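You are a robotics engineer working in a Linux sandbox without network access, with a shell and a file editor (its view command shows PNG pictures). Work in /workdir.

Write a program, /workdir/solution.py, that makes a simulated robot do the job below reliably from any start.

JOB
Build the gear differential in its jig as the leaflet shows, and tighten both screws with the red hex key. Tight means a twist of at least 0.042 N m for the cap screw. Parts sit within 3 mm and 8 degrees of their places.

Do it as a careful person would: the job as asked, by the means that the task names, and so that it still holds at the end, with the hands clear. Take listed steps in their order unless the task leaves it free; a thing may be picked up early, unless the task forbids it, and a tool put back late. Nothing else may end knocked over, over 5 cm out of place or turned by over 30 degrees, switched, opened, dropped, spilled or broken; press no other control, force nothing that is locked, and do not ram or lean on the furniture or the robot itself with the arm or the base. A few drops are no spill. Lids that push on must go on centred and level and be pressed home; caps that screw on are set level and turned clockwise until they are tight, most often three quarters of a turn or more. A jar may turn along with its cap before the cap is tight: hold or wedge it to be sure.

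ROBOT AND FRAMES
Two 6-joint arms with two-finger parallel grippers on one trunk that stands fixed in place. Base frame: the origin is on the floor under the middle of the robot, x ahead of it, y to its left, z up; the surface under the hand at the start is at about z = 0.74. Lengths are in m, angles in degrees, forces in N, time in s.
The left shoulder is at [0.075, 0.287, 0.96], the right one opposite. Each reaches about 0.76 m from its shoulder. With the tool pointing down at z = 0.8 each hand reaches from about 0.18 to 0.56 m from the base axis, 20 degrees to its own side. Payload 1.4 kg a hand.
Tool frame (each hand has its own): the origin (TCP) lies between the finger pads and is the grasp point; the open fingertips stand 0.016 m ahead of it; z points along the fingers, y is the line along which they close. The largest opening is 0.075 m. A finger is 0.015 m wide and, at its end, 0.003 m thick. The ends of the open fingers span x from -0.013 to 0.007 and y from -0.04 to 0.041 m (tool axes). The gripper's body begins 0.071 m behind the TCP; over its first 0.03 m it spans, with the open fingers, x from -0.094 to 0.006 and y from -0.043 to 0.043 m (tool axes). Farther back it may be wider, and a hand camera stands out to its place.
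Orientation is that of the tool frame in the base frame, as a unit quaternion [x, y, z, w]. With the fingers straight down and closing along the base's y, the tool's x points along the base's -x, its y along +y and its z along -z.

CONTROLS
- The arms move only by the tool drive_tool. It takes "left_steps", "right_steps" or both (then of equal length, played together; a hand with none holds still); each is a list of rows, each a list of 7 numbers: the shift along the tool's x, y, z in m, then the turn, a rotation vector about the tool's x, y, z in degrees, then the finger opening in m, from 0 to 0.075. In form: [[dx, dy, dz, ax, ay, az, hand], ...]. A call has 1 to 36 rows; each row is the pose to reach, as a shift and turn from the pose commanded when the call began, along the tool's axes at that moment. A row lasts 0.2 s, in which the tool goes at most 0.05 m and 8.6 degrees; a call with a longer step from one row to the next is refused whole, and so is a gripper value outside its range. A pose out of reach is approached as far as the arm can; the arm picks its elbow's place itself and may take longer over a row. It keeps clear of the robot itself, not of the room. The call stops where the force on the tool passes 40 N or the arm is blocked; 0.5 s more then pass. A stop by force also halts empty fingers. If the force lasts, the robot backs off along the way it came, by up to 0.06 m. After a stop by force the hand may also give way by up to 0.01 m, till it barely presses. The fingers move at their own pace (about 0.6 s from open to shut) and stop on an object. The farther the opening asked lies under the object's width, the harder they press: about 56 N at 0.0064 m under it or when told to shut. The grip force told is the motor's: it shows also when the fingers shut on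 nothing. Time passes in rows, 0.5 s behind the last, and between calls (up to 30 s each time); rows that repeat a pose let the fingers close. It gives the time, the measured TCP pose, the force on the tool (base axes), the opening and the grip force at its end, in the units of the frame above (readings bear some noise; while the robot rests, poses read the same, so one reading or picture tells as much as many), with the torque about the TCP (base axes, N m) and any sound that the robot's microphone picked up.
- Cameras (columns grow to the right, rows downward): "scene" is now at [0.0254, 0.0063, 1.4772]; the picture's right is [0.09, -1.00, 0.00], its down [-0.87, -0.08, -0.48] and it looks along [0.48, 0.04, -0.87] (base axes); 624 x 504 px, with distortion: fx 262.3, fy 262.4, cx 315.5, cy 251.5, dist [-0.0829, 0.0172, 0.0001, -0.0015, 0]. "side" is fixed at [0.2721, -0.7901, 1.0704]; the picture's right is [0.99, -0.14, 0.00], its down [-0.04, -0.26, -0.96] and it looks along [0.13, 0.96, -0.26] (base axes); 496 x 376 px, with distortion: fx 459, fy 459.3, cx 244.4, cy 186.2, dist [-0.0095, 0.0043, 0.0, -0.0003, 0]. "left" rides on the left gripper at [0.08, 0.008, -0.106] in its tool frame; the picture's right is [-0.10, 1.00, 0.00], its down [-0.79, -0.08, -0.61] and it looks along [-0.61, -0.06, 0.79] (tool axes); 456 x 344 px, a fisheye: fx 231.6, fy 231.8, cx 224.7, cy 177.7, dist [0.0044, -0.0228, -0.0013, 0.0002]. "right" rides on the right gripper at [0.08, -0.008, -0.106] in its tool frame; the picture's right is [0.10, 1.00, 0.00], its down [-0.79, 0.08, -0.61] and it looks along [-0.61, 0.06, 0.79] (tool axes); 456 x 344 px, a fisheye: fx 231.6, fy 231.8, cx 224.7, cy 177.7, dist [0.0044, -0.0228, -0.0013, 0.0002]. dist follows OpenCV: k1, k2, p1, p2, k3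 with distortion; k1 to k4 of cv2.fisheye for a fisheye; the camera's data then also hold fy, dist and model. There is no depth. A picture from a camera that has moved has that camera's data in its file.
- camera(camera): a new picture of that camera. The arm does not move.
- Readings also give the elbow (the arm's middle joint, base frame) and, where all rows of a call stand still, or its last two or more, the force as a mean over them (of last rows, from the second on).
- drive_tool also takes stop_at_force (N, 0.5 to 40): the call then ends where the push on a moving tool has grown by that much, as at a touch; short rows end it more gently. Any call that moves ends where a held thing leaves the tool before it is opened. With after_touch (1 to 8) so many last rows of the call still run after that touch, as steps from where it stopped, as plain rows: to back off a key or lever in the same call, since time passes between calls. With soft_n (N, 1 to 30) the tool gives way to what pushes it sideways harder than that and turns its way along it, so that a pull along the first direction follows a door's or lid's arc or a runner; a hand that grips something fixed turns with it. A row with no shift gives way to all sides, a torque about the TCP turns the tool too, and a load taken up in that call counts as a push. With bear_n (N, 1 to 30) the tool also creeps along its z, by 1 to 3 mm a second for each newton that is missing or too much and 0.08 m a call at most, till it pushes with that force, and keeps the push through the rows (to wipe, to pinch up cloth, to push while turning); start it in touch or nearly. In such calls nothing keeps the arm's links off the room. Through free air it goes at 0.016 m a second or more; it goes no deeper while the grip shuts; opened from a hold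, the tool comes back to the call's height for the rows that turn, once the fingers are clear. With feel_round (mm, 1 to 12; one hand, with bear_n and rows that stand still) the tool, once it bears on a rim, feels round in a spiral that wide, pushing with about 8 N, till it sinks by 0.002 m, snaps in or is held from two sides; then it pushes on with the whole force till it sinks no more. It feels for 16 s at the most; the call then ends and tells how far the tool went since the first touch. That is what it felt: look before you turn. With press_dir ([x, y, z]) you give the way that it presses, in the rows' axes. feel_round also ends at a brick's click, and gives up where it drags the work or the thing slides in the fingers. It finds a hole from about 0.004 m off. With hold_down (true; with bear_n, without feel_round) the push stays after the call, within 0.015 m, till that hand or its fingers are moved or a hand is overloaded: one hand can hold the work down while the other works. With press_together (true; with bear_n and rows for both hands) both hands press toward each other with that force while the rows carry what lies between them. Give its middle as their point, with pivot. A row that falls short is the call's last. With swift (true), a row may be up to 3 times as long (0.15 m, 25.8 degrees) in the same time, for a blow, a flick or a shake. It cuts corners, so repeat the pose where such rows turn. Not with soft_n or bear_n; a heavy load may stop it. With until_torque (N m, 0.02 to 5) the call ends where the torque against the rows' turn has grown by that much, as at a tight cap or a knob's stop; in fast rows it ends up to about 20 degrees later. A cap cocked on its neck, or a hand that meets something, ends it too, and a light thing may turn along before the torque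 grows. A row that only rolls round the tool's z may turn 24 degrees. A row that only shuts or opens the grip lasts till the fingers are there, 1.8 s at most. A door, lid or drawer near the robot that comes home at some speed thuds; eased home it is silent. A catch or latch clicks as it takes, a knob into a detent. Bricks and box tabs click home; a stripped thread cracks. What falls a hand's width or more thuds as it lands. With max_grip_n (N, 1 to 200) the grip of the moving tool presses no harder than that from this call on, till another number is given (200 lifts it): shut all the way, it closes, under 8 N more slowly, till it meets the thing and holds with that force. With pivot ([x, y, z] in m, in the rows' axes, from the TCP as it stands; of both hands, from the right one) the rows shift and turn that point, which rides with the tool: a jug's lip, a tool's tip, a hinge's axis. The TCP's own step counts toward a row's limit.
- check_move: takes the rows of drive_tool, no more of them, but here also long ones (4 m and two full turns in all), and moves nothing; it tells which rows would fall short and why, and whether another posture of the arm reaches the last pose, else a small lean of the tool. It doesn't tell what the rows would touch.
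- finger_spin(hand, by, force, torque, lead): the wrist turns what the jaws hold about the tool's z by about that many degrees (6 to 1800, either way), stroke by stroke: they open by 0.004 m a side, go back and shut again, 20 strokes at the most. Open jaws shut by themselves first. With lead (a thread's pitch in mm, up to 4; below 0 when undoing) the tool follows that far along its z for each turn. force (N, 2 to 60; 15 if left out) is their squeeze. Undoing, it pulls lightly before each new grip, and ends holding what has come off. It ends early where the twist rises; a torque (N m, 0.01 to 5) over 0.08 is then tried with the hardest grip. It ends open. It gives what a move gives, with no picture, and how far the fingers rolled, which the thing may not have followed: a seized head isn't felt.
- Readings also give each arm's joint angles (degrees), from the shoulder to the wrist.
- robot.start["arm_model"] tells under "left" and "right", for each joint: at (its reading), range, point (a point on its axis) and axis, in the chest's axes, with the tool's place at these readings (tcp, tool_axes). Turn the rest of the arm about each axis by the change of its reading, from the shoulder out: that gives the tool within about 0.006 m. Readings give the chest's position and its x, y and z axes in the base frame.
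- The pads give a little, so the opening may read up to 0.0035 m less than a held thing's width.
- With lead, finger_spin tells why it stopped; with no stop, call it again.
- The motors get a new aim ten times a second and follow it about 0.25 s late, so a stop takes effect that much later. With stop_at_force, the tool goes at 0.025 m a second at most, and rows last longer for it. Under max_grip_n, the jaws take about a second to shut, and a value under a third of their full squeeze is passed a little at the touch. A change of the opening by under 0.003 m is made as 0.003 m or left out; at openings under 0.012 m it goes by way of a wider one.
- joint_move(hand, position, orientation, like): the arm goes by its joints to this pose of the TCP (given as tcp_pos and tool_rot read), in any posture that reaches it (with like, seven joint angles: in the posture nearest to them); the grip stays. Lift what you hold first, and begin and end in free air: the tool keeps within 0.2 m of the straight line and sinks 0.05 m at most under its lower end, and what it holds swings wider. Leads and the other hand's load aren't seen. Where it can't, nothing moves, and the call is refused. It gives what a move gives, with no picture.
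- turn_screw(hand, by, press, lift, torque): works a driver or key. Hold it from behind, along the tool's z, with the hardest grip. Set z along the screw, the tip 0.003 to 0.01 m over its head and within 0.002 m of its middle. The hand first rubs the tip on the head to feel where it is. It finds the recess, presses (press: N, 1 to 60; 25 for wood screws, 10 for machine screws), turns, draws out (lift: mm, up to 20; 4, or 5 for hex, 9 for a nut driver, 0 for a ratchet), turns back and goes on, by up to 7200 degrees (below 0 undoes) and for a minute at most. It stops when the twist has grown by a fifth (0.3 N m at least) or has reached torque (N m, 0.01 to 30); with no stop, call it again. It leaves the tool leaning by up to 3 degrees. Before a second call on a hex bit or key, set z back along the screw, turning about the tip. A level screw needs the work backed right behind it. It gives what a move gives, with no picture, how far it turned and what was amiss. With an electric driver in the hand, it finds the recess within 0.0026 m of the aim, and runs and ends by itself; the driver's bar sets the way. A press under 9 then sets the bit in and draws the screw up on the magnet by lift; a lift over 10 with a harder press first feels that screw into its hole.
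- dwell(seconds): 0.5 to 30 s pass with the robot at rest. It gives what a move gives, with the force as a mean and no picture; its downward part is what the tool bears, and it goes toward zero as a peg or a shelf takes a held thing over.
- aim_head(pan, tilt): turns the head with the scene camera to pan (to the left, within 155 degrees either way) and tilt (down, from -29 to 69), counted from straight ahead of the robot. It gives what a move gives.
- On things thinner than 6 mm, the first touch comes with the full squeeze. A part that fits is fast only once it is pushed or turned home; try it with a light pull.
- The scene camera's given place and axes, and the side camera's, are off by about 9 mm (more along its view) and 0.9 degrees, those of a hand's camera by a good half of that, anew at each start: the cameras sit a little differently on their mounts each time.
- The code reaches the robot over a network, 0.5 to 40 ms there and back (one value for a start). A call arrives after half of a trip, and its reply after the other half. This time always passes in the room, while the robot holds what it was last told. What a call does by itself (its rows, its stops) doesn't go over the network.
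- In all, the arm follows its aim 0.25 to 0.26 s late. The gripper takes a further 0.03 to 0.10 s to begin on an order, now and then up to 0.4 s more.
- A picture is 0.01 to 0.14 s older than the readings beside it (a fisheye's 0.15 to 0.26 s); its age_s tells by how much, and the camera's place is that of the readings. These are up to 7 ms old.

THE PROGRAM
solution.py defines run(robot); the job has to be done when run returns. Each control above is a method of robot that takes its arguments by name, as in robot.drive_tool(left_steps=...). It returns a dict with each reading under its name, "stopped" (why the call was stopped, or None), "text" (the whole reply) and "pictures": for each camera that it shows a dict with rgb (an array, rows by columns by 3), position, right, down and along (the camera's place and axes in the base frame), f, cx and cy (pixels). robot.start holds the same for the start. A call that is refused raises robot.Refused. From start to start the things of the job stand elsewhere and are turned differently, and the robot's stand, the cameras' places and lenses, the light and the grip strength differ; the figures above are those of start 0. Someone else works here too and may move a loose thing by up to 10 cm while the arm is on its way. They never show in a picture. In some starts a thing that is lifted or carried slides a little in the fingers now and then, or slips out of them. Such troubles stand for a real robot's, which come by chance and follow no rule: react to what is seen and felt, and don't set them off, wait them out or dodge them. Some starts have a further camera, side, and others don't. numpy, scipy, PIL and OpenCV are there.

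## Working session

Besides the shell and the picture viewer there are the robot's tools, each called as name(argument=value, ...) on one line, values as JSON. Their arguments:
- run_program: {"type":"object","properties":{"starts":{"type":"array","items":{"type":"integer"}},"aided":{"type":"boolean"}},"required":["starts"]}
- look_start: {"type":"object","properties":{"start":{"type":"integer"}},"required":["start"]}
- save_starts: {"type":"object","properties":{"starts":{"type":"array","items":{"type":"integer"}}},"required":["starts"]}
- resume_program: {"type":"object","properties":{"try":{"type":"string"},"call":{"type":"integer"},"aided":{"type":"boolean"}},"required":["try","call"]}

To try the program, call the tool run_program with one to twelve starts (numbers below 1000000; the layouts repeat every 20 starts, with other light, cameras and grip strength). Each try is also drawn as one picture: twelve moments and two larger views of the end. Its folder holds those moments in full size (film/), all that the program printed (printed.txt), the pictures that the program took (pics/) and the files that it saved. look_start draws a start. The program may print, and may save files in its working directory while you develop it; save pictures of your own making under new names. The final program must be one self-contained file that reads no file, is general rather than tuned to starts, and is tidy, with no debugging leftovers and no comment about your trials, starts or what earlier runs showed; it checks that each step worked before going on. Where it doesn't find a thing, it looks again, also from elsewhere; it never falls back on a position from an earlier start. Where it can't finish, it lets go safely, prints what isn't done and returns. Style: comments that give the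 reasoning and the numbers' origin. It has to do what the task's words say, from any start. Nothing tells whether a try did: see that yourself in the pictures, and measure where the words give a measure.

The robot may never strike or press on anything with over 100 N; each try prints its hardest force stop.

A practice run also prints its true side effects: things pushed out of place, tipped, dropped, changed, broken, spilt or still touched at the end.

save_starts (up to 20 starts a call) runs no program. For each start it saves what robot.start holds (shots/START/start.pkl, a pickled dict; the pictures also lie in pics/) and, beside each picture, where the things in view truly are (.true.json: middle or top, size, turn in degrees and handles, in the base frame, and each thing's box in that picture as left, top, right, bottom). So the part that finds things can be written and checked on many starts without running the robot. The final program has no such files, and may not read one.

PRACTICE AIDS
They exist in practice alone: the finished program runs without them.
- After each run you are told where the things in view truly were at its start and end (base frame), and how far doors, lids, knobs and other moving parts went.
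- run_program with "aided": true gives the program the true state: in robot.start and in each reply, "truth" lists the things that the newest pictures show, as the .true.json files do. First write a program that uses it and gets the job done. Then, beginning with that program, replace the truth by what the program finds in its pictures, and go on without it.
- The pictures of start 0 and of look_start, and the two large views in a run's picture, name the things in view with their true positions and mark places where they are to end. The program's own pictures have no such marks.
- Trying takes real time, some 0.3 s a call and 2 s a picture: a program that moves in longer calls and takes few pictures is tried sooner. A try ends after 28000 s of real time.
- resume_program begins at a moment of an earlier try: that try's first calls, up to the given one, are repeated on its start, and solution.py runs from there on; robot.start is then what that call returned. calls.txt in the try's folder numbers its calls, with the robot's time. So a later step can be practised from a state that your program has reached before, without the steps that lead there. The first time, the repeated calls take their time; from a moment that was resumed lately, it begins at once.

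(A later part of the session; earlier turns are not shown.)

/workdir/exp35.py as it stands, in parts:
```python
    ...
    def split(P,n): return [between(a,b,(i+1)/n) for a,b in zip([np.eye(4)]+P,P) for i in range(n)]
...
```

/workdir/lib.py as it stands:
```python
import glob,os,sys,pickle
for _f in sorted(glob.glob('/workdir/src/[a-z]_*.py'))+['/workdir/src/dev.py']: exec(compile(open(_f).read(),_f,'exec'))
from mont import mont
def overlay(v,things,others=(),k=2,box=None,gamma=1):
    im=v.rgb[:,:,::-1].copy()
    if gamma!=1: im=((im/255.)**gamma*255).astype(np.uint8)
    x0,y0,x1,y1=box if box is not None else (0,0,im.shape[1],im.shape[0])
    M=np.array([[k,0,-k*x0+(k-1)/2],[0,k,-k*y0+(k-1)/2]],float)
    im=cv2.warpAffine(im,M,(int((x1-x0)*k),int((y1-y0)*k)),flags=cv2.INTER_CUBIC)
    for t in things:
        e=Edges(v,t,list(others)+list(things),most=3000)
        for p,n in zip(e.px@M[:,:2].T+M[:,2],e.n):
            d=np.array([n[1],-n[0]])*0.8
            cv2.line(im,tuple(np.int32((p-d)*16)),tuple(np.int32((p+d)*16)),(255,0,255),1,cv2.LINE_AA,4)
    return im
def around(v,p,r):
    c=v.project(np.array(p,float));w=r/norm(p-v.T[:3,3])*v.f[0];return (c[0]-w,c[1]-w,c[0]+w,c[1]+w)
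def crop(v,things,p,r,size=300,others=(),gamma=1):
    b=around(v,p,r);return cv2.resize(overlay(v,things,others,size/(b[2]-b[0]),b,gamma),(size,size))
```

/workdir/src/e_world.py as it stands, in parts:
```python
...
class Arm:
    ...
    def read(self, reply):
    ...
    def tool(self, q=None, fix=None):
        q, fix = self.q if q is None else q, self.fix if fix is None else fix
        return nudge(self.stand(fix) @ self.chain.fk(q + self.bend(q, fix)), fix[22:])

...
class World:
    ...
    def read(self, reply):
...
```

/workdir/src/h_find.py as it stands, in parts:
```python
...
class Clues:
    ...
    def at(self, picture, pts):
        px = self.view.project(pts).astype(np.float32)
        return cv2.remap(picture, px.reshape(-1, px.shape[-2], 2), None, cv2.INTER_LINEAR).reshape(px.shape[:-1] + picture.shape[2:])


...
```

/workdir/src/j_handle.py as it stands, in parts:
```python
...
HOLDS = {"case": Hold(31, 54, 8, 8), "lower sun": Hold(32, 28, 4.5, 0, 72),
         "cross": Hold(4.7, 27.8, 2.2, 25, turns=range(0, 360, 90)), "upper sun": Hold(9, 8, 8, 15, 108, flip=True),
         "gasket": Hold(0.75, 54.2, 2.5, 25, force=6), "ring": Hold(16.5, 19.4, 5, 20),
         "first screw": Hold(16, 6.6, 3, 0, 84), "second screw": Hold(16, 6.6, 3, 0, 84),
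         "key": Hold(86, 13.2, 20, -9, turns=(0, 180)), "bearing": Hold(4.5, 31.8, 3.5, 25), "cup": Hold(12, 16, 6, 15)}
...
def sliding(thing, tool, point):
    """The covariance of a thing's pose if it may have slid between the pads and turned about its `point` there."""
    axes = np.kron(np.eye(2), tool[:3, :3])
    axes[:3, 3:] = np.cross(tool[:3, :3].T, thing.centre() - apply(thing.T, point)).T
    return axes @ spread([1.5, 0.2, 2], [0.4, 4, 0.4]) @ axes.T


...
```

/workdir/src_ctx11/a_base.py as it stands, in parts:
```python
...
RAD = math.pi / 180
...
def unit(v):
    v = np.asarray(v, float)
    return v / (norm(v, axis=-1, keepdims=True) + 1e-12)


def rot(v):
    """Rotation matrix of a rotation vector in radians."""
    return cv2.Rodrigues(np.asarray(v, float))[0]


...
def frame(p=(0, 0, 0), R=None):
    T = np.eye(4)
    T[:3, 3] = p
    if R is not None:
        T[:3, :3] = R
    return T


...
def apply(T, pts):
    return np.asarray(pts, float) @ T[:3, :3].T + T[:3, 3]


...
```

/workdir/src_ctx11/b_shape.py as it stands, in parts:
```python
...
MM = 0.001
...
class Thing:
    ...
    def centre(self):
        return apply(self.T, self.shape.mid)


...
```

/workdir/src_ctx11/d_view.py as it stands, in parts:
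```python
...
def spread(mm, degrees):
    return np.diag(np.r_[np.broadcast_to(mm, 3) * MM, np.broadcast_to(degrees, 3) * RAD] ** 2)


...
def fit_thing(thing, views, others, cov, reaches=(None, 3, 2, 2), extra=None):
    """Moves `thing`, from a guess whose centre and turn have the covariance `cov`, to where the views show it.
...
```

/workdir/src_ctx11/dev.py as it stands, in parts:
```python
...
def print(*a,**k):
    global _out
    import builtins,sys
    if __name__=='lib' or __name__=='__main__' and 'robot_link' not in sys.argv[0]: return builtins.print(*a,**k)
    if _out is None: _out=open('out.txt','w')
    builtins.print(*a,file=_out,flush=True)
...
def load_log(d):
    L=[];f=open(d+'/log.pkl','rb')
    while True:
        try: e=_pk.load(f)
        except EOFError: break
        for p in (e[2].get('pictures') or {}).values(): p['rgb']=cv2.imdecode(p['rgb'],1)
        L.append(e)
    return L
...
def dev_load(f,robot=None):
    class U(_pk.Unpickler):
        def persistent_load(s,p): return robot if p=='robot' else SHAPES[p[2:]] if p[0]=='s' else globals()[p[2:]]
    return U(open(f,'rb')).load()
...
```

```bash
cd /workdir && python3 show.py 040_start174 654 656 751 755 -r 60 -t key -s 420 -c 4 && python3 - <<'EOF'
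import sys
sys.argv=['x']
from lib import *
L=load_log('runs/040_start174')
for i,e in enumerate(L):
    if i>640 and e[2].get('truth'):
        print(i,[(t['name'][:6],t['centre'],t['yaw'],t['tilt']) for t in e[2]['truth'] if t['name'] in('red hex key','flange board')])
EOF
```

```text
[654, 656, 751, 755]
641 [('red he', [0.4, 0.088, 0.899], -125.0, 2), ('flange', [0.411, -0.145, 0.762], -88.0, 0)]
642 [('red he', [0.465, -0.201, 0.84], -90.0, 2), ('flange', [0.411, -0.145, 0.762], -88.0, 0)]
643 [('red he', [0.465, -0.201, 0.84], -90.0, 2), ('flange', [0.411, -0.145, 0.762], -88.0, 0)]
644 [('red he', [0.468, -0.191, 0.833], -89.0, 3), ('flange', [0.411, -0.145, 0.762], -88.0, 0)]
645 [('red he', [0.468, -0.191, 0.833], -89.0, 3), ('flange', [0.411, -0.145, 0.762], -88.0, 0)]
646 [('red he', [0.468, -0.191, 0.833], -89.0, 3), ('flange', [0.411, -0.145, 0.762], -88.0, 0)]
647 [('red he', [0.468, -0.191, 0.833], -89.0, 3), ('flange', [0.411, -0.145, 0.762], -88.0, 0)]
648 [('red he', [0.468, -0.191, 0.832], -89.0, 3), ('flange', [0.411, -0.145, 0.762], -88.0, 0)]
649 [('red he', [0.467, -0.191, 0.831], -89.0, 3), ('flange', [0.411, -0.145, 0.762], -88.0, 0)]
650 [('red he', [0.468, -0.192, 0.831], -90.0, 4), ('flange', [0.411, -0.145, 0.762], -88.0, 0)]
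651 [('red he', [0.467, -0.193, 0.837], -89.0, 3), ('flange', [0.411, -0.145, 0.762], -88.0, 0)]
652 [('red he', [0.467, -0.193, 0.837], -89.0, 3), ('flange', [0.411, -0.145, 0.762], -88.0, 0)]
653 [('red he', [0.469, -0.192, 0.854], -160.0, 3), ('flange', [0.411, -0.145, 0.762], -88.0, 0)]
654 [('red he', [0.469, -0.192, 0.854], -160.0, 3), ('flange', [0.411, -0.145, 0.762], -88.0, 0)]
655 [('red he', [0.468, -0.192, 0.854], -160.0, 3), ('flange', [0.411, -0.145, 0.762], -88.0, 0)]
656 [('red he', [0.468, -0.192, 0.854], -160.0, 3), ('flange', [0.411, -0.145, 0.762], -88.0, 0)]
657 [('red he', [0.468, -0.192, 0.854], -160.0, 3), ('flange', [0.411, -0.145, 0.762], -88.0, 0)]
658 [('red he', [0.468, -0.193, 0.853], -160.0, 3), ('flange', [0.411, -0.145, 0.762], -88.0, 0)]
659 [('red he', [0.467, -0.194, 0.836], -90.0, 3), ('flange', [0.411, -0.145, 0.762], -88.0, 0)]
660 [('red he', [0.467, -0.191, 0.832], -88.0, 3), ('flange', [0.411, -0.145, 0.762], -88.0, 0)]
661 [('red he', [0.468, -0.192, 0.833], -89.0, 4), ('flange', [0.411, -0.145, 0.762], -88.0, 0)]
662 [('red he', [0.468, -0.192, 0.833], -89.0, 4), ('flange', [0.411, -0.145, 0.762], -88.0, 0)]
663 [('red he', [0.468, -0.192, 0.833], -89.0, 4), ('flange', [0.411, -0.145, 0.762], -88.0, 0)]
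664 [('red he', [0.468, -0.192, 0.833], -88.0, 4), ('flange', [0.411, -0.145, 0.762], -88.0, 0)]
665 [('red he', [0.468, -0.192, 0.833], -89.0, 4), ('flange', [0.411, -0.145, 0.762], -88.0, 0)]
666 [('red he', [0.468, -0.192, 0.833], -89.0, 4), ('flange', [0.411, -0.145, 0.762], -88.0, 0)]
667 [('red he', [0.468, -0.192, 0.833], -89.0, 4), ('flange', [0.411, -0.145, 0.762], -88.0, 0)]
668 [('red he', [0.468, -0.192, 0.833], -89.0, 4), ('flange', [0.411, -0.145, 0.762], -88.0, 0)]
669 [('red he', [0.468, -0.192, 0.833], -88.0, 4), ('flange', [0.411, -0.145, 0.762], -88.0, 0)]
670 [('red he', [0.468, -0.192, 0.833], -88.0, 4), ('flange', [0.411, -0.145, 0.762], -88.0, 0)]
671 [('red he', [0.468, -0.192, 0.833], -88.0, 4), ('flange', [0.411, -0.145, 0.762], -88.0, 0)]
672 [('red he', [0.468, -0.192, 0.833], -88.0, 4), ('flange', [0.411, -0.145, 0.762], -88.0, 0)]
673 [('red he', [0.468, -0.192, 0.833], -88.0, 4), ('flange', [0.411, -0.145, 0.762], -88.0, 0)]
674 [('red he', [0.468, -0.191, 0.833], -88.0, 4), ('flange', [0.411, -0.145, 0.762], -88.0, 0)]
675 [('red he', [0.468, -0.191, 0.833], -88.0, 4), ('flange', [0.411, -0.145, 0.762], -88.0, 0)]
676 [('red he', [0.468, -0.191, 0.833], -88.0, 4), ('flange', [0.411, -0.145, 0.762], -88.0, 0)]
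677 [('red he', [0.467, -0.191, 0.831], -88.0, 4), ('flange', [0.411, -0.145, 0.762], -88.0, 0)]
678 [('red he', [0.468, -0.191, 0.831], -90.0, 4), ('flange', [0.411, -0.145, 0.762], -88.0, 0)]
679 [('red he', [0.468, -0.19, 0.836], -89.0, 3), ('flange', [0.411, -0.145, 0.762], -88.0, 0)]
680 [('red he', [0.468, -0.19, 0.836], -89.0, 3), ('flange', [0.411, -0.145, 0.762], -88.0, 0)]
681 [('red he', [0.467, -0.19, 0.831], -88.0, 3), ('flange', [0.412, -0.145, 0.762], -88.0, 0)]
682 [('red he', [0.469, -0.192, 0.833], -88.0, 4), ('flange', [0.412, -0.145, 0.762], -88.0, 0)]
683 [('red he', [0.469, -0.191, 0.833], -88.0, 4), ('flange', [0.412, -0.145, 0.762], -88.0, 0)]
684 [('red he', [0.469, -0.191, 0.833], -88.0, 4), ('flange', [0.412, -0.145, 0.762], -88.0, 0)]
685 [('red he', [0.469, -0.19, 0.833], -88.0, 4), ('flange', [0.412, -0.145, 0.762], -88.0, 0)]
686 [('red he', [0.469, -0.19, 0.833], -88.0, 4), ('flange', [0.412, -0.145, 0.762], -88.0, 0)]
687 [('red he', [0.469, -0.19, 0.833], -88.0, 4), ('flange', [0.412, -0.145, 0.762], -88.0, 0)]
688 [('red he', [0.468, -0.19, 0.831], -88.0, 4), ('flange', [0.412, -0.145, 0.762], -88.0, 0)]
689 [('red he', [0.468, -0.19, 0.831], -90.0, 4), ('flange', [0.412, -0.145, 0.762], -88.0, 0)]
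690 [('red he', [0.467, -0.192, 0.836], -89.0, 3), ('flange', [0.412, -0.145, 0.762], -88.0, 0)]
691 [('red he', [0.467, -0.192, 0.836], -89.0, 3), ('flange', [0.412, -0.145, 0.762], -88.0, 0)]
692 [('red he', [0.468, -0.192, 0.831], -88.0, 3), ('flange', [0.412, -0.145, 0.762], -88.0, 0)]
693 [('red he', [0.468, -0.192, 0.833], -88.0, 4), ('flange', [0.412, -0.145, 0.762], -88.0, 0)]
694 [('red he', [0.468, -0.192, 0.833], -88.0, 4), ('flange', [0.412, -0.145, 0.762], -88.0, 0)]
695 [('red he', [0.468, -0.192, 0.833], -88.0, 4), ('flange', [0.412, -0.145, 0.762], -88.0, 0)]
696 [('red he', [0.468, -0.191, 0.833], -88.0, 4), ('flange', [0.412, -0.145, 0.762], -88.0, 0)]
697 [('red he', [0.468, -0.191, 0.833], -88.0, 4), ('flange', [0.412, -0.145, 0.762], -88.0, 0)]
698 [('red he', [0.468, -0.192, 0.833], -89.0, 4), ('flange', [0.412, -0.145, 0.762], -88.0, 0)]
699 [('red he', [0.468, -0.192, 0.833], -88.0, 4), ('flange', [0.412, -0.145, 0.762], -88.0, 0)]
700 [('red he', [0.468, -0.192, 0.833], -88.0, 4), ('flange', [0.412, -0.145, 0.762], -88.0, 0)]
701 [('red he', [0.467, -0.192, 0.831], -88.0, 4), ('flange', [0.412, -0.145, 0.762], -88.0, 0)]
702 [('red he', [0.468, -0.191, 0.831], -90.0, 4), ('flange', [0.412, -0.145, 0.762], -88.0, 0)]
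703 [('red he', [0.467, -0.193, 0.837], -89.0, 3), ('flange', [0.412, -0.145, 0.762], -88.0, 0)]
704 [('red he', [0.467, -0.193, 0.837], -89.0, 3), ('flange', [0.412, -0.145, 0.762], -88.0, 0)]
705 [('red he', [0.467, -0.191, 0.831], -88.0, 3), ('flange', [0.412, -0.145, 0.762], -88.0, 0)]
706 [('red he', [0.468, -0.191, 0.833], -88.0, 4), ('flange', [0.412, -0.145, 0.762], -88.0, 0)]
707 [('red he', [0.467, -0.191, 0.833], -88.0, 4), ('flange', [0.412, -0.145, 0.762], -88.0, 0)]
708 [('red he', [0.467, -0.191, 0.833], -88.0, 4), ('flange', [0.412, -0.145, 0.762], -88.0, 0)]
709 [('red he', [0.467, -0.191, 0.831], -88.0, 4), ('flange', [0.412, -0.145, 0.762], -88.0, 0)]
710 [('red he', [0.467, -0.191, 0.831], -90.0, 4), ('flange', [0.412, -0.145, 0.762], -88.0, 0)]
711 [('red he', [0.468, -0.191, 0.836], -89.0, 3), ('flange', [0.412, -0.145, 0.762], -88.0, 0)]
712 [('red he', [0.468, -0.191, 0.836], -89.0, 3), ('flange', [0.412, -0.145, 0.762], -88.0, 0)]
713 [('red he', [0.469, -0.191, 0.831], -88.0, 3), ('flange', [0.412, -0.145, 0.762], -88.0, 0)]
714 [('red he', [0.469, -0.19, 0.832], -89.0, 4), ('flange', [0.412, -0.145, 0.762], -88.0, 0)]
715 [('red he', [0.469, -0.19, 0.833], -89.0, 4), ('flange', [0.412, -0.145, 0.762], -88.0, 0)]
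716 [('red he', [0.469, -0.19, 0.833], -89.0, 4), ('flange', [0.412, -0.145, 0.762], -88.0, 0)]
717 [('red he', [0.469, -0.19, 0.832], -89.0, 3), ('flange', [0.412, -0.145, 0.762], -88.0, 0)]
718 [('red he', [0.469, -0.191, 0.832], -89.0, 3), ('flange', [0.412, -0.145, 0.762], -88.0, 0)]
719 [('red he', [0.469, -0.191, 0.832], -88.0, 3), ('flange', [0.412, -0.145, 0.762], -88.0, 0)]
720 [('red he', [0.468, -0.191, 0.832], -88.0, 3), ('flange', [0.412, -0.145, 0.762], -88.0, 0)]
721 [('red he', [0.469, -0.19, 0.832], -88.0, 3), ('flange', [0.412, -0.145, 0.762], -88.0, 0)]
722 [('red he', [0.469, -0.19, 0.832], -88.0, 4), ('flange', [0.412, -0.145, 0.762], -88.0, 0)]
723 [('red he', [0.468, -0.19, 0.831], -88.0, 4), ('flange', [0.412, -0.145, 0.762], -88.0, 0)]
724 [('red he', [0.469, -0.19, 0.831], -90.0, 4), ('flange', [0.412, -0.145, 0.762], -88.0, 0)]
725 [('red he', [0.469, -0.191, 0.836], -89.0, 3), ('flange', [0.412, -0.145, 0.762], -88.0, 0)]
726 [('red he', [0.469, -0.191, 0.836], -89.0, 3), ('flange', [0.412, -0.145, 0.762], -88.0, 0)]
727 [('red he', [0.468, -0.19, 0.831], -88.0, 3), ('flange', [0.412, -0.145, 0.762], -88.0, 0)]
728 [('red he', [0.469, -0.189, 0.831], -88.0, 3), ('flange', [0.412, -0.145, 0.762], -88.0, 0)]
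729 [('red he', [0.468, -0.189, 0.832], -88.0, 4), ('flange', [0.412, -0.145, 0.762], -88.0, 0)]
730 [('red he', [0.468, -0.189, 0.832], -88.0, 4), ('flange', [0.412, -0.145, 0.762], -88.0, 0)]
731 [('red he', [0.468, -0.189, 0.831], -88.0, 4), ('flange', [0.412, -0.145, 0.762], -88.0, 0)]
732 [('red he', [0.468, -0.189, 0.832], -88.0, 4), ('flange', [0.412, -0.145, 0.762], -88.0, 0)]
733 [('red he', [0.468, -0.189, 0.832], -88.0, 4), ('flange', [0.412, -0.145, 0.762], -88.0, 0)]
734 [('red he', [0.468, -0.189, 0.832], -88.0, 4), ('flange', [0.412, -0.145, 0.762], -88.0, 0)]
735 [('red he', [0.468, -0.189, 0.832], -88.0, 4), ('flange', [0.412, -0.145, 0.762], -88.0, 0)]
736 [('red he', [0.468, -0.189, 0.831], -88.0, 4), ('flange', [0.412, -0.145, 0.762], -88.0, 0)]
737 [('red he', [0.468, -0.189, 0.831], -90.0, 4), ('flange', [0.412, -0.145, 0.762], -88.0, 0)]
738 [('red he', [0.466, -0.194, 0.834], -89.0, 3), ('flange', [0.412, -0.145, 0.762], -88.0, 0)]
739 [('red he', [0.466, -0.194, 0.834], -89.0, 3), ('flange', [0.412, -0.145, 0.762], -88.0, 0)]
740 [('red he', [0.468, -0.192, 0.834], -87.0, 3), ('flange', [0.412, -0.145, 0.762], -88.0, 0)]
741 [('red he', [0.468, -0.192, 0.834], -87.0, 3), ('flange', [0.412, -0.145, 0.762], -88.0, 0)]
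742 [('red he', [0.468, -0.192, 0.834], -87.0, 3), ('flange', [0.412, -0.145, 0.762], -88.0, 0)]
743 [('red he', [0.468, -0.192, 0.834], -87.0, 3), ('flange', [0.412, -0.145, 0.762], -88.0, 0)]
744 [('red he', [0.468, -0.192, 0.834], -87.0, 3), ('flange', [0.412, -0.145, 0.762], -88.0, 0)]
745 [('red he', [0.468, -0.192, 0.834], -87.0, 3), ('flange', [0.412, -0.145, 0.762], -88.0, 0)]
746 [('red he', [0.468, -0.192, 0.834], -87.0, 3), ('flange', [0.412, -0.145, 0.762], -88.0, 0)]
747 [('red he', [0.468, -0.192, 0.834], -87.0, 3), ('flange', [0.412, -0.145, 0.762], -88.0, 0)]
748 [('red he', [0.467, -0.192, 0.831], -87.0, 3), ('flange', [0.412, -0.145, 0.762], -88.0, 0)]
749 [('red he', [0.468, -0.192, 0.831], -90.0, 4), ('flange', [0.412, -0.145, 0.762], -88.0, 0)]
750 [('red he', [0.467, -0.192, 0.839], -89.0, 3), ('flange', [0.412, -0.145, 0.762], -88.0, 0)]
751 [('red he', [0.467, -0.192, 0.839], -89.0, 3), ('flange', [0.412, -0.145, 0.762], -88.0, 0)]
752 [('red he', [0.469, -0.192, 0.854], -160.0, 3), ('flange', [0.412, -0.145, 0.762], -88.0, 0)]
753 [('red he', [0.469, -0.192, 0.854], -160.0, 3), ('flange', [0.412, -0.145, 0.762], -88.0, 0)]
754 [('red he', [0.469, -0.192, 0.854], -160.0, 3), ('flange', [0.412, -0.145, 0.762], -88.0, 0)]
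755 [('red he', [0.469, -0.192, 0.854], -160.0, 3), ('flange', [0.412, -0.145, 0.762], -88.0, 0)]
756 [('red he', [0.469, -0.192, 0.854], -160.0, 3), ('flange', [0.412, -0.145, 0.762], -88.0, 0)]
757 [('red he', [0.469, -0.192, 0.854], -160.0, 3), ('flange', [0.412, -0.145, 0.762], -88.0, 0)]
758 [('red he', [0.466, -0.193, 0.837], -89.0, 2), ('flange', [0.412, -0.145, 0.762], -88.0, 0)]
759 [('red he', [0.466, -0.19, 0.831], -88.0, 3), ('flange', [0.412, -0.145, 0.762], -88.0, 0)]
760 [('red he', [0.468, -0.191, 0.833], -88.0, 4), ('flange', [0.412, -0.145, 0.762], -88.0, 0)]
761 [('red he', [0.468, -0.191, 0.833], -88.0, 4), ('flange', [0.412, -0.145, 0.762], -88.0, 0)]
762 [('red he', [0.468, -0.191, 0.833], -88.0, 4), ('flange', [0.412, -0.145, 0.762], -88.0, 0)]
763 [('red he', [0.468, -0.191, 0.833], -88.0, 4), ('flange', [0.412, -0.145, 0.762], -88.0, 0)]
764 [('red he', [0.468, -0.191, 0.833], -88.0, 4), ('flange', [0.412, -0.145, 0.762], -88.0, 0)]
765 [('red he', [0.468, -0.191, 0.833], -88.0, 4), ('flange', [0.412, -0.145, 0.762], -88.0, 0)]
766 [('red he', [0.468, -0.191, 0.833], -88.0, 4), ('flange', [0.412, -0.145, 0.762], -88.0, 0)]
767 [('red he', [0.468, -0.191, 0.833], -88.0, 4), ('flange', [0.412, -0.145, 0.762], -88.0, 0)]
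768 [('red he', [0.468, -0.191, 0.833], -88.0, 5), ('flange', [0.412, -0.145, 0.762], -88.0, 0)]
769 [('red he', [0.468, -0.191, 0.833], -88.0, 4), ('flange', [0.412, -0.145, 0.762], -88.0, 0)]
770 [('red he', [0.468, -0.191, 0.833], -88.0, 4), ('flange', [0.412, -0.145, 0.762], -88.0, 0)]
771 [('red he', [0.468, -0.191, 0.833], -88.0, 5), ('flange', [0.412, -0.145, 0.762], -88.0, 0)]
```

View /workdir/view/a.png

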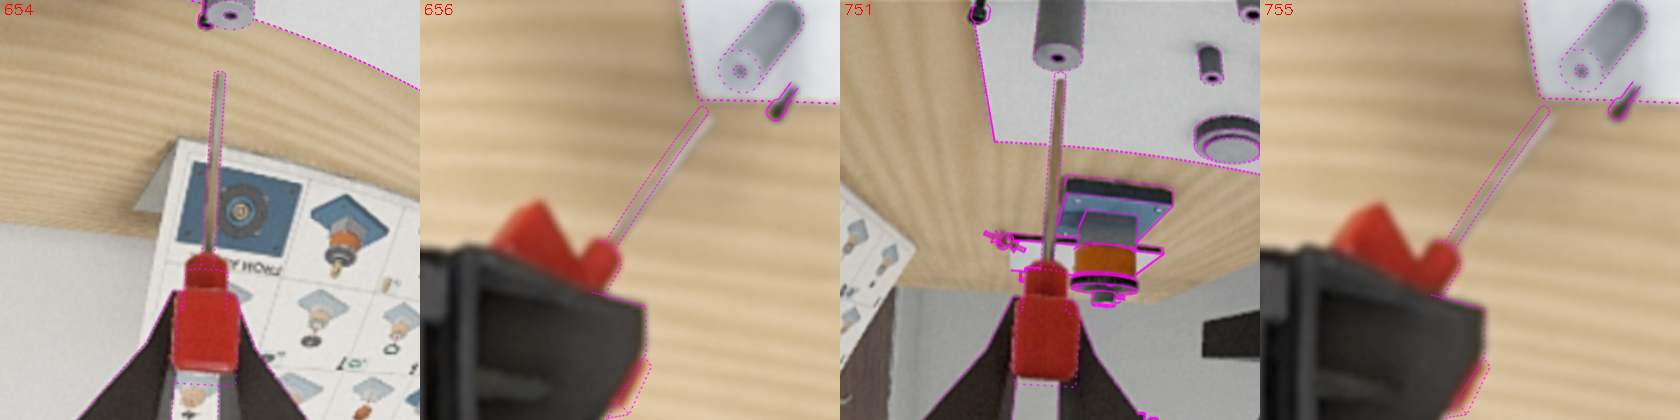

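```bash
cd /workdir && grep -n "def measure" -A62 src/e_world.py; grep -n "^def sliding" -A60 src/j_handle.py | head -75; grep -n "^def fit_thing" -A28 src/*.py | cut -d- -f3- 
```

```text
191:    def measure(self, arm, view, thing, need):
192-        """Fits one thing in a picture and takes that in if at least the share `need` of its edges shows.
193-
194-        Returns that share, or None if too little of the thing can be seen from there to tell.
195-        """
196-        view.T, scene, centre = arm.tool() @ arm.eye(), self.scene(arm), thing.centre()
197-        ray = centre - view.T[:3, 3]
198-        if unit(ray) @ view.T[:3, 2] < 0.25:
199-            return None
200-        edges = Edges(view, thing, scene)
201-        if edges.clean.sum() < 10:
202-            return None
203-        A = self.leverage(thing, centre)
204-        A[:, self.slot[arm.name]] -= arm.leverage(centre, True)
205-        # Blur and glare move outlines by some tenths of a pixel: that mostly looks like another distance.
206-        pixel, size = norm(ray) / view.f[0], 2 * edges.px.std(0).max() + 3
207-        S = A @ self.P @ A.T + spread(0.12 * pixel / MM, 0.25 / size / RAD)
208-        # A part in the other hand, high over the marks and half hidden, even looks some 4 mm farther than it is.
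209-        aloft = self.grips.get(thing.name, [arm])[0] is not arm
210-        S[:3, :3] += np.outer(ray, ray) * (2 * aloft + 0.3) ** 2 / size ** 2
211-        flow = edges.motion(centre)
212-        vague = math.sqrt(np.einsum("nij,jk,nik->", flow, S, flow) / len(flow))
213-        trial = thing.at(thing.T)
214-        score, left = fit_thing(trial, [view], scene, S, (None, 3, 2, 2) if vague > 2 else (3, 2))
215-        mid = frame(thing.shape.mid)
216-        found = gap(trial.T @ mid, thing.T @ mid)
217-        self.last = found, vague, found @ np.linalg.solve(S, found)  #dev
218-        if score >= need:
219-            self.correct(A, S, found, left)
220-            view.T = arm.tool() @ arm.eye()
221-        return score
79:def sliding(thing, tool, point):
80-    """The covariance of a thing's pose if it may have slid between the pads and turned about its `point` there."""
81-    axes = np.kron(np.eye(2), tool[:3, :3])
82-    axes[:3, 3:] = np.cross(tool[:3, :3].T, thing.centre() - apply(thing.T, point)).T
83-    return axes @ spread([1.5, 0.2, 2], [0.4, 4, 0.4]) @ axes.T
84-
85-
86-def slid(view, thing, tool, scene):
87-    """The pose and its covariance if a picture shows that a thing has slid between the pads, else None."""
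88-    axes, before = np.kron(np.eye(2), tool[:3, :3]), agreement([Edges(view, thing, scene)])
89-    for size in (1, 2.5) if before < 0.3 else (1,):
90-        trial = thing.at(thing.T)
91-        slip = axes @ spread([1.5 * size, 0.3, 2 * size], [1, 5 * size, 1]) @ axes.T + spread([0, 0, 2 * size], 0)
92-        after, cov = fit_thing(trial, [view], scene, slip)
93-        likelier.last = None  #dev
94-        sure = after > max(0.35, before + 0.15) and likelier(view, thing, trial, scene)
95-        if after > before + 0.1 or before < 0.3: print("   watch %.2f %.2f" % (before, after), (gap(trial.T, thing.T) * SC).round(1), likelier.last, "SLIP" * bool(sure))  #dev
96-        if sure:
97-            return trial.T, cov
98-    return None
99-
100-
101-def crept(view, earlier, key, hand):
102-    """The key's pose and its covariance if it has slid between the pads since an earlier picture, else None.
103-
104-    Little but the plain handle shows, so the two pictures' redness is matched there, not its edges.
105-    """
106-    px = np.stack(np.indices(view.free.shape)[::-1], -1)[::2, ::2].reshape(-1, 2).astype(float)
107-    px, tool, pivot = px[view.usable(px)], hand.tool(), apply(key.T, hand.hold.point)
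108-    rays = view.rays(px)
109-    depth, _, which = trace([Thing("handle", HANDLE, key.T), hand.body()[0]], view.T[:3, 3], rays)
110-    px, pts = px[which == 0], (view.T[:3, 3] + depth[:, None] * rays)[which == 0]
111-    if len(px) < 30:
112-        return None
113-    ways = np.broadcast_arrays(tool[:3, 0], tool[:3, 2], np.cross(tool[:3, 1], pts - pivot))
114-    flow = np.stack([view.project(pts + 1e-5 * way) - px for way in ways], -1) / 1e-5
115-
116-    def redness(picture, at):
117-        red, green, _ = picture.sample(at[None], 1.2)[0].T
118-        return ((red - green) / (red + green + 20)).clip(0.1, 0.45)
119-
120-    d, before, info = np.zeros(3), redness(earlier, px), np.diag(np.array([2 * MM, 2 * MM, 4 * RAD]) ** -2)
121-    for _ in range(12):
122-        at = px + flow @ d
123-        slope = np.stack([redness(view, at + step) - redness(view, at - step) for step in 0.5 * np.eye(2)], -1)
124-        J, r = np.einsum("ni,nij->nj", slope, flow), before - redness(view, at)
125-        w = 1 / (1 + (r / 0.04) ** 2) / 0.03 ** 2
126-        d += np.linalg.solve(J.T @ (J * w[:, None]) + info, J.T @ (w * r) - info @ d)
127-    if np.mean((flow @ d) ** 2) > 0.6 ** 2: print("   crept %.2f" % np.mean((flow @ d) ** 2) ** 0.5, (d * [1e3, 1e3, 57.3]).round(1), len(px))  #dev
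128-    pixels = math.sqrt(np.mean((flow @ d) ** 2))
129-    if pixels < hand.alarm:
130-        return None
131-    # Before a reddish background the match is off by up to 4 pixels: a smaller shift only calls for a second
132-    # look, and each call makes the next one harder.
133-    d, hand.alarm = d * (pixels > 4.5), min(1.35 * hand.alarm, 4.5)
134-    T = frame(pivot + tool[:3, :3] @ [d[0], 0, d[1]], rot(d[2] * tool[:3, 1])) @ frame(-pivot) @ key.T
135-    return T, sliding(key, tool, hand.hold.point) * 0.4 ** 2
136-
137-
138-class Handler(Stock):
139-    """Plans grips, picks parts up with them, and puts them down."""
src/d_view.py:199:def fit_thing(thing, views, others, cov, reaches=(None, 3, 2, 2), extra=None):
    """Moves `thing`, from a guess whose centre and turn have the covariance `cov`, to where the views show it.

    Returns the share of its edges that the views show there and the covariance that is left.
    """
    pivot = frame(thing.shape.mid)
    guess, info = thing.T @ pivot, np.linalg.inv(cov)
    H, sets = info, []
    for reach in reaches:
        sets = [e for e in (Edges(v, thing, others) for v in views) if len(e.px) > 3]
        if not sets:
            return 0.0, cov
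        now = thing.T @ pivot
        motions = [e.motion(now[:3, 3]) for e in sets]
        if reach is None:
            d = search(sets, motions, cov, 4, 200)
        else:
            J = np.concatenate([np.einsum("ni,nij->nj", e.n, m) for e, m in zip(sets, motions)])
            r, w = (np.concatenate(a) for a in zip(*(e.measure(reach) for e in sets)))
            d, H = solve(J, r, w, info, gap(guess, now), reach)
        thing.T = nudge(now, d) @ inv(pivot)
    for e, m in zip(sets, motions):
        e.px = e.px + m @ d
    return agreement(sets), np.linalg.inv(H)
```

```bash
cd /workdir && sed -n 60,222p src/d_view.py; cat t52.py | head -30
```

```text
        self.cache = {}

    def smooth(self, blur):
        if blur not in self.cache:
            self.cache[blur] = cv2.GaussianBlur(self.rgb * self.gain, (0, 0), blur)
        return self.cache[blur]

    def sample(self, px, blur=0.6):
        grid = px.reshape(-1, px.shape[-2], 2).astype(np.float32)
        return cv2.remap(self.smooth(blur), grid, None, cv2.INTER_CUBIC if blur < 1 else cv2.INTER_LINEAR,
                         borderMode=cv2.BORDER_REPLICATE).reshape(px.shape[:-1] + (3,))


class Edges:
    """The edges of one thing that a view should show, with the colour step expected across each."""

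    def __init__(self, view, thing, others=(), most=400):
        self.view, self.thing = view, thing
        eye = view.T[:3, 3]
        pts, tan, owner = thing.shape.outline(apply(inv(thing.T), eye))
        pts, tan = apply(thing.T, pts), tan @ thing.T[:3, :3].T
        px = view.project(pts)
        way = view.project(pts + 1e-5 * tan) - px
        # An edge seen nearly end-on tells nothing.
        ok = np.flatnonzero(view.usable(px) & (norm(way, axis=1) * norm(pts - eye, axis=1) > 0.3e-5 * view.f[0]))
        if len(ok) > 2 * most:
            ok = ok[np.linspace(0, len(ok) - 1, 2 * most).astype(int)]
        pts, px, owner, n = pts[ok], px[ok], owner[ok], unit(way[ok] * 1e3)[:, ::-1] * [1, -1]
        scene = [thing] + [t for t in list(others) + view.own if t.name != thing.name]
        probes = view.rays(px[:, None] + np.array([-1.8, -0.15, 0.15, 1.8])[:, None] * n[:, None])
        depth, colour, which = (a.reshape((len(px), 4) + a.shape[1:]) for a in trace(scene, eye, probes.reshape(-1, 3)))
        step = colour[:, 2] - colour[:, 1]
        size = norm(step, axis=1)
        off = depth[:, 1:3] - norm(pts - eye, axis=1)[:, None]
        ok = (np.abs(off.min(1)) < 3.5 * MM) & (size > thing.shape.contrast) & (which[:, 1:3] == 0).any(1)
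        # Two edges closer than the lens's blur push each other's peaks apart, so they count less.
        crowd = (norm(colour[:, 0] - colour[:, 1], axis=1) + norm(colour[:, 3] - colour[:, 2], axis=1)) / (size + 1)
        self.pts, self.px, self.n, self.owner = pts[ok], px[ok], n[ok], owner[ok]
        self.step, self.size, self.clean = unit(step[ok]), size[ok], 1 / (1 + 3 * crowd[ok] ** 2)
        self.rim = (which[ok, 1] != which[ok, 2])
        self.flow = np.stack([view.project(self.pts + 1e-5 * a) - self.px for a in np.eye(3)], -1) / 1e-5

    def motion(self, about):
        """Pixels moved (N x 2 x 6) for a shift of the thing and a turn about the point `about`."""
        return np.concatenate([self.flow, np.cross((self.pts - about)[:, None], self.flow)], -1)

    def response(self, px, blur):
        """From about -1 to 1: how well the picture shows each edge at the pixels `px` (... x N x 2)."""
        d = self.n * max(1.2, blur)
        change = self.view.sample(px + d, blur) - self.view.sample(px - d, blur)
        fit = (change * self.step).sum(-1)
        return np.tanh(fit / (0.3 * self.size + 8)) * np.abs(fit) / (norm(change, axis=-1) + 3)

    def measure(self, reach):
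        """How far across each edge the picture shows it (pixels), and how much to trust that."""
        s = np.arange(-reach - 1, reach + 1.01, 0.5)
        line = self.view.sample(self.px[:, None] + s[:, None] * self.n[:, None])
        change = line[:, 2:] - line[:, :-2]
        fit = (change * self.step[:, None]).sum(-1)
        a, b, c = fit[:, :-2], fit[:, 1:-1], fit[:, 2:]
        good = np.tanh(b / (0.15 * self.size[:, None] + 4)) * (b / (norm(change[:, 1:-1], axis=-1) + 1)) ** 2
        good = good * ((b >= a) & (b > c) & (b > 3))
        i = (good * np.exp(-0.5 * (s[2:-2] / reach) ** 2)).argmax(1)
        j = np.arange(len(i))
        a, b, c = a[j, i], b[j, i], c[j, i]
        return s[2:-2][i] + 0.25 * ((a - c) / np.minimum(a - 2 * b + c, -1e-6)).clip(-1, 1), good[j, i] * self.clean


EDGE_NOISE = 0.6  # pixels; wider than one edge point's scatter, as neighbouring points share their errors


def solve(J, r, w, info, pull, width):
    """Robust least squares for J d = r with a prior (information `info`, centred on `pull`)."""
    d = np.zeros(J.shape[1])
    for scale in (width, width, width * 0.6, width * 0.4, width * 0.25, 0, 0):
        k = w / (1 + ((r - J @ d) / max(scale, 0.5)) ** 2) ** 2 / EDGE_NOISE ** 2
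        H = J.T @ (J * k[:, None]) + info
        d = np.linalg.solve(H, J.T @ (k * r) + info @ pull)
    return d, H


def search(sets, motions, cov, rounds=5, count=400):
    """The offset, within about two deviations `cov` of none, at which the edges match best."""
    rng = np.random.default_rng(0)
    root = np.linalg.cholesky(cov)
    picks = [np.linspace(0, len(e.px) - 1, min(len(e.px), 90)).astype(int) for e in sets]
    thin = []
    for e, k in zip(sets, picks):
        t = object.__new__(Edges)
        t.view, t.px, t.n, t.step, t.size = e.view, e.px[k], e.n[k], e.step[k], e.size[k]
        thin.append(t)
    flows = [m[k] @ root for m, k in zip(motions, picks)]
    reach = math.sqrt(np.mean(np.concatenate([(f ** 2).sum((1, 2)) for f in flows])))
    best, width = np.zeros((1, len(cov))), 1.1
    for _ in range(rounds):
        z = np.r_[best, best[rng.integers(len(best), size=count)] + width * rng.standard_normal((count, len(cov)))]
        blur = min((1, 2, 3, 5, 8), key=lambda b: abs(b - 0.35 * width * reach))
        score = sum(t.response(t.px + np.moveaxis(f @ z.T, -1, 0), blur).sum(1) for t, f in zip(thin, flows))
        score = score / sum(len(k) for k in picks) - 0.004 * (z ** 2).sum(1)
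        best, width = z[np.argsort(-score)[:12]], width * 0.5
    return root @ best[0]


def spread(mm, degrees):
    return np.diag(np.r_[np.broadcast_to(mm, 3) * MM, np.broadcast_to(degrees, 3) * RAD] ** 2)


def agreement(sets):
    """The share of the expected edges that the picture shows within about a pixel."""
    total = hits = 0
    for e in (e for e in sets if len(e.px)):
        r, w = e.measure(2)
        total += e.clean.sum()
        hits += (np.minimum(w * 1.6, e.clean) * np.exp(-(r / 1.1) ** 4)).sum()
    return hits / (total + 2)


def locate_camera(view, marks, others, cov):
    """Moves the view's camera, from a guess with the covariance `cov`, to where the `marks` fit."""
    guess, info = view.T.copy(), np.linalg.inv(cov)
    wide = cov[3:, 3:].trace() + cov[:3, :3].trace() / 0.04 > 0.014 ** 2
    H, sets = info, []
    for reach in (None, 5, 3, 2) if wide else (4, 2):
        sets = [e for e in (Edges(view, t, others) for t in marks) if len(e.px) > 5]
        if not sets:
            return 0.0, cov
        motions = [-e.motion(view.T[:3, 3]) for e in sets]
        if reach is None:
            d = search(sets, motions, cov, 6, 600)
        else:
            J = np.concatenate([np.einsum("ni,nij->nj", e.n, m) for e, m in zip(sets, motions)])
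            r, w = (np.concatenate(a) for a in zip(*(e.measure(reach) for e in sets)))
            d, H = solve(J, r, w, info, gap(guess, view.T), reach)
        view.T = nudge(view.T, d)
    for e in sets:
        e.px = view.project(e.pts)
    return agreement(sets), np.linalg.inv(H)


def fit_thing(thing, views, others, cov, reaches=(None, 3, 2, 2), extra=None):
    """Moves `thing`, from a guess whose centre and turn have the covariance `cov`, to where the views show it.

    Returns the share of its edges that the views show there and the covariance that is left.
    """
    pivot = frame(thing.shape.mid)
    guess, info = thing.T @ pivot, np.linalg.inv(cov)
    H, sets = info, []
    for reach in reaches:
        sets = [e for e in (Edges(v, thing, others) for v in views) if len(e.px) > 3]
        if not sets:
            return 0.0, cov
        now = thing.T @ pivot
        motions = [e.motion(now[:3, 3]) for e in sets]
        if reach is None:
            d = search(sets, motions, cov, 4, 200)
        else:
            J = np.concatenate([np.einsum("ni,nij->nj", e.n, m) for e, m in zip(sets, motions)])
            r, w = (np.concatenate(a) for a in zip(*(e.measure(reach) for e in sets)))
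            d, H = solve(J, r, w, info, gap(guess, now), reach)
        thing.T = nudge(now, d) @ inv(pivot)
    for e, m in zip(sets, motions):
        e.px = e.px + m @ d
    return agreement(sets), np.linalg.inv(H)
from lib import *
import re,sys
SS=[Shape([Cone("steel", 0, 65, r0), Cone("red", 65, 78.4, 5.8), box("red", 78.4, 94, 54.5, 13.2)], 1.5) for r0 in (1.75,1.45,1.2)]
for s in sys.argv[1:]:
    d='runs/039_start'+s;L=open(d+'/out.txt').read().split('\n');i0=[i for i,l in enumerate(L) if l.startswith('plan key')][0]
    hand=L[i0].split()[2];G=[]
    for i in range(i0,len(L)):
        l=L[i];m=re.match(r' look (\d+) (\w+).*\|key',l)
        if m and m[2]!=hand: G.append(int(m[1]))
    R=[]
    for i in G[:8]:
        v,th,w,tool=dev_load(d+'/v/%04d.pkl'%i);T={t.name:t for t in th};k=T['key'];row=[]
        ray=unit(k.centre()-v.T[:3,3])
        for S in SS:
            k.shape=S;cov=spread(0.7,0.8);cov[:3,:3]+=np.outer(ray,ray)*(4*MM)**2;t=k.at(k.T)
            sc,c=fit_thing(t,[v],th,cov);row+=[(t.centre()-k.centre())@ray*1e3,sc]
        R.append(row+[math.sqrt(ray@c[:3,:3]@ray)*1e3,-math.asin(ray[2])/RAD])
    print(s,hand,np.mean(R,0).round(2),np.std(R,0)[[0,2,4]].round(1))
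```

```bash
cd /workdir && cat > t55.py <<'EOF'
from lib import *
import re,sys
for s in sys.argv[1:]:
    d='runs/'+s.replace(':','_start');L=open(d+'/out.txt').read().split('\n');i0=[i for i,l in enumerate(L) if l.startswith('plan key')][0]
    hand=L[i0].split()[2];G=[];tool=None
    for i in range(i0,len(L)):
        l=L[i];m=re.match(r' look (\d+) (\w+).*\|key (\S+) \[(.*?)\]',l)
        m0=re.match(r' look (\d+) (\w+)',l)
        if m0 and m0[2]==hand: own=int(m0[1])
        if m and m[2]!=hand: G.append((int(m[1]),own,float(m[3]),np.array([float(x) for x in m[4].split()])))
    for i,own,sc0,f in G:
        v,th,w,_=dev_load(d+'/v/%04d.pkl'%i);tool=dev_load(d+'/v/%04d.pkl'%own)[3];T={t.name:t for t in th};k=T['key'];row=[]
        ray=unit(k.centre()-v.T[:3,3]);pivot=apply(k.T,HOLDS['key'].point);side=unit(np.cross(ray,Z))
        best=[]
        for a in range(-6,7,2):
            t=k.at(frame(pivot,rot(a*RAD*tool[:3,1]))@frame(-pivot)@k.T)
            cov=spread(0.8,0.6)+sliding(t,tool,HOLDS['key'].point)*.3**2;cov[:3,:3]+=np.outer(ray,ray)*(3*MM)**2
            sc,c=fit_thing(t,[v],th,cov);best.append((sc,(t.T-k.T)[:3,3]@side*1e3))
        print(s,i,'%.2f ray %5.1f |'%(sc0,f[:3]@ray),' '.join('%.2f:%4.1f'%b for b in best),'| cos %.2f'%abs(ray@tool[:3,1]))
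EOF
time python3 t55.py 040:174 040:161 040:164 040:166 040:169 040:178 040:188 040:198
```

```text
040:174 278 0.53 ray   6.2 | 0.40:-4.4 0.48:-0.3 0.51:-0.1 0.52:-0.1 0.52: 0.0 0.50: 0.4 0.40: 6.6 | cos 0.47
040:174 284 0.67 ray   8.7 | 0.56:-0.4 0.56:-0.3 0.63:-0.1 0.64:-0.0 0.65:-0.0 0.63: 0.0 0.63: 0.4 | cos 0.26
040:174 656 0.52 ray  20.9 | 0.56:-6.1 0.54:-5.7 0.47:-3.5 0.47:-1.0 0.40: 0.2 0.40: 0.5 0.37: 0.9 | cos 0.68
040:174 755 0.49 ray  17.0 | 0.53:-6.3 0.53:-6.1 0.42:-1.9 0.46:-0.1 0.44: 0.3 0.43: 0.5 0.41: 0.9 | cos 0.68
040:161 449 0.86 ray   8.2 | 0.83:-0.2 0.82:-0.3 0.80:-0.2 0.81:-0.1 0.83: 0.1 0.84: 0.1 0.83: 0.1 | cos 0.49
040:161 455 0.72 ray  -1.0 | 0.67: 1.4 0.71: 0.6 0.77: 0.3 0.75: 0.2 0.76:-0.0 0.71:-0.7 0.70:-1.6 | cos 0.57
040:164 399 0.94 ray   3.3 | 0.94:-0.2 0.94:-0.1 0.94:-0.1 0.94:-0.0 0.95:-0.0 0.95: 0.1 0.94: 0.1 | cos 0.65
040:164 405 0.89 ray  12.4 | 0.87: 0.1 0.87: 0.1 0.88: 0.1 0.88: 0.2 0.88: 0.2 0.87: 0.2 0.87: 0.2 | cos 0.54
040:166 318 0.96 ray   8.8 | 0.96: 0.3 0.95: 0.2 0.96: 0.2 0.96: 0.1 0.96: 0.1 0.96: 0.0 0.96:-0.0 | cos 0.71
040:166 324 0.96 ray  11.8 | 0.86: 0.2 0.89: 0.0 0.90: 0.1 0.94:-0.0 0.94:-0.0 0.94:-0.1 0.94:-0.2 | cos 0.59
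040:169 441 0.96 ray   4.8 | 0.96: 0.3 0.97: 0.2 0.97: 0.1 0.97: 0.0 0.97:-0.1 0.95:-0.2 0.94:-0.2 | cos 0.69
040:169 447 0.91 ray   8.8 | 0.84: 0.1 0.86:-0.0 0.87:-0.1 0.88:-0.1 0.88:-0.2 0.89:-0.2 0.90:-0.3 | cos 0.56
040:169 548 0.97 ray   5.4 | 0.96: 0.3 0.97: 0.2 0.97: 0.1 0.97: 0.1 0.97:-0.0 0.97:-0.1 0.97:-0.2 | cos 0.70
040:169 554 0.92 ray   8.9 | 0.88: 0.3 0.89: 0.2 0.89: 0.1 0.90: 0.1 0.91: 0.0 0.92:-0.0 0.92:-0.2 | cos 0.56
040:178 364 0.94 ray   5.4 | 0.93:-0.2 0.93:-0.1 0.93:-0.1 0.94:-0.0 0.94: 0.0 0.94: 0.1 0.94: 0.2 | cos 0.67
040:178 370 0.85 ray  11.0 | 0.69:-0.5 0.74:-0.3 0.82:-0.2 0.81:-0.2 0.81:-0.1 0.82:-0.1 0.82:-0.1 | cos 0.41
040:178 598 0.96 ray   7.7 | 0.96:-0.2 0.96:-0.2 0.96:-0.2 0.96:-0.1 0.96:-0.1 0.95:-0.0 0.96: 0.0 | cos 0.73
040:178 604 0.82 ray   8.6 | 0.73:-0.1 0.75: 0.0 0.79: 0.1 0.77: 0.1 0.77: 0.1 0.77: 0.1 0.75: 0.2 | cos 0.41
040:188 380 0.98 ray   4.2 | 0.98: 0.2 0.98: 0.1 0.98: 0.0 0.98:-0.0 0.97:-0.1 0.97:-0.1 0.97:-0.2 | cos 0.69
040:188 386 0.94 ray   7.1 | 0.90: 0.1 0.90: 0.1 0.91: 0.0 0.93: 0.0 0.93:-0.1 0.93:-0.2 0.91:-0.3 | cos 0.57
040:188 463 0.98 ray   7.9 | 0.97: 0.2 0.97: 0.1 0.97: 0.1 0.97: 0.0 0.97:-0.0 0.97:-0.1 0.97:-0.1 | cos 0.69
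040:188 469 0.87 ray   7.0 | 0.86: 0.2 0.87: 0.1 0.87: 0.1 0.86: 0.0 0.87:-0.1 0.87:-0.2 0.87:-0.3 | cos 0.58
040:188 646 0.97 ray   8.2 | 0.97: 0.2 0.97: 0.1 0.97: 0.1 0.97: 0.1 0.97: 0.0 0.97:-0.0 0.97:-0.0 | cos 0.71
040:188 652 0.86 ray   7.1 | 0.84: 0.2 0.85: 0.1 0.86: 0.1 0.86: 0.0 0.86: 0.0 0.86:-0.0 0.85:-0.1 | cos 0.58
040:198 305 0.95 ray   4.3 | 0.95:-0.2 0.95:-0.1 0.95:-0.1 0.95:-0.0 0.94: 0.0 0.95: 0.1 0.94: 0.1 | cos 0.66
040:198 311 0.83 ray   6.9 | 0.83: 0.0 0.83: 0.0 0.84: 0.1 0.84: 0.1 0.83: 0.1 0.83: 0.2 0.83: 0.2 | cos 0.61
040:198 332 0.95 ray   6.4 | 0.94:-0.1 0.95:-0.1 0.95:-0.0 0.95: 0.0 0.96: 0.1 0.95: 0.2 0.96: 0.2 | cos 0.65
040:198 338 0.82 ray   7.6 | 0.81: 0.1 0.81: 0.1 0.82: 0.2 0.82: 0.2 0.82: 0.2 0.81: 0.2 0.80: 0.3 | cos 0.60
040:198 378 0.94 ray   4.4 | 0.93:-0.2 0.93:-0.1 0.94:-0.1 0.93:-0.0 0.94: 0.0 0.93: 0.1 0.93: 0.1 | cos 0.65
040:198 384 0.73 ray  16.0 | 0.62: 0.1 0.68: 0.2 0.66: 0.2 0.65: 0.2 0.66: 0.2 0.68: 0.3 0.68: 0.4 | cos 0.35
040:198 624 0.94 ray   4.9 | 0.94:-0.2 0.94:-0.1 0.94:-0.1 0.94:-0.0 0.93: 0.0 0.94: 0.1 0.94: 0.1 | cos 0.66
040:198 630 0.70 ray  11.3 | 0.59:-0.2 0.59:-0.1 0.67: 0.0 0.68: 0.0 0.67: 0.1 0.66: 0.1 0.66: 0.2 | cos 0.39
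real	0m6.239s
user	0m6.244s
sys	0m0.132s
```

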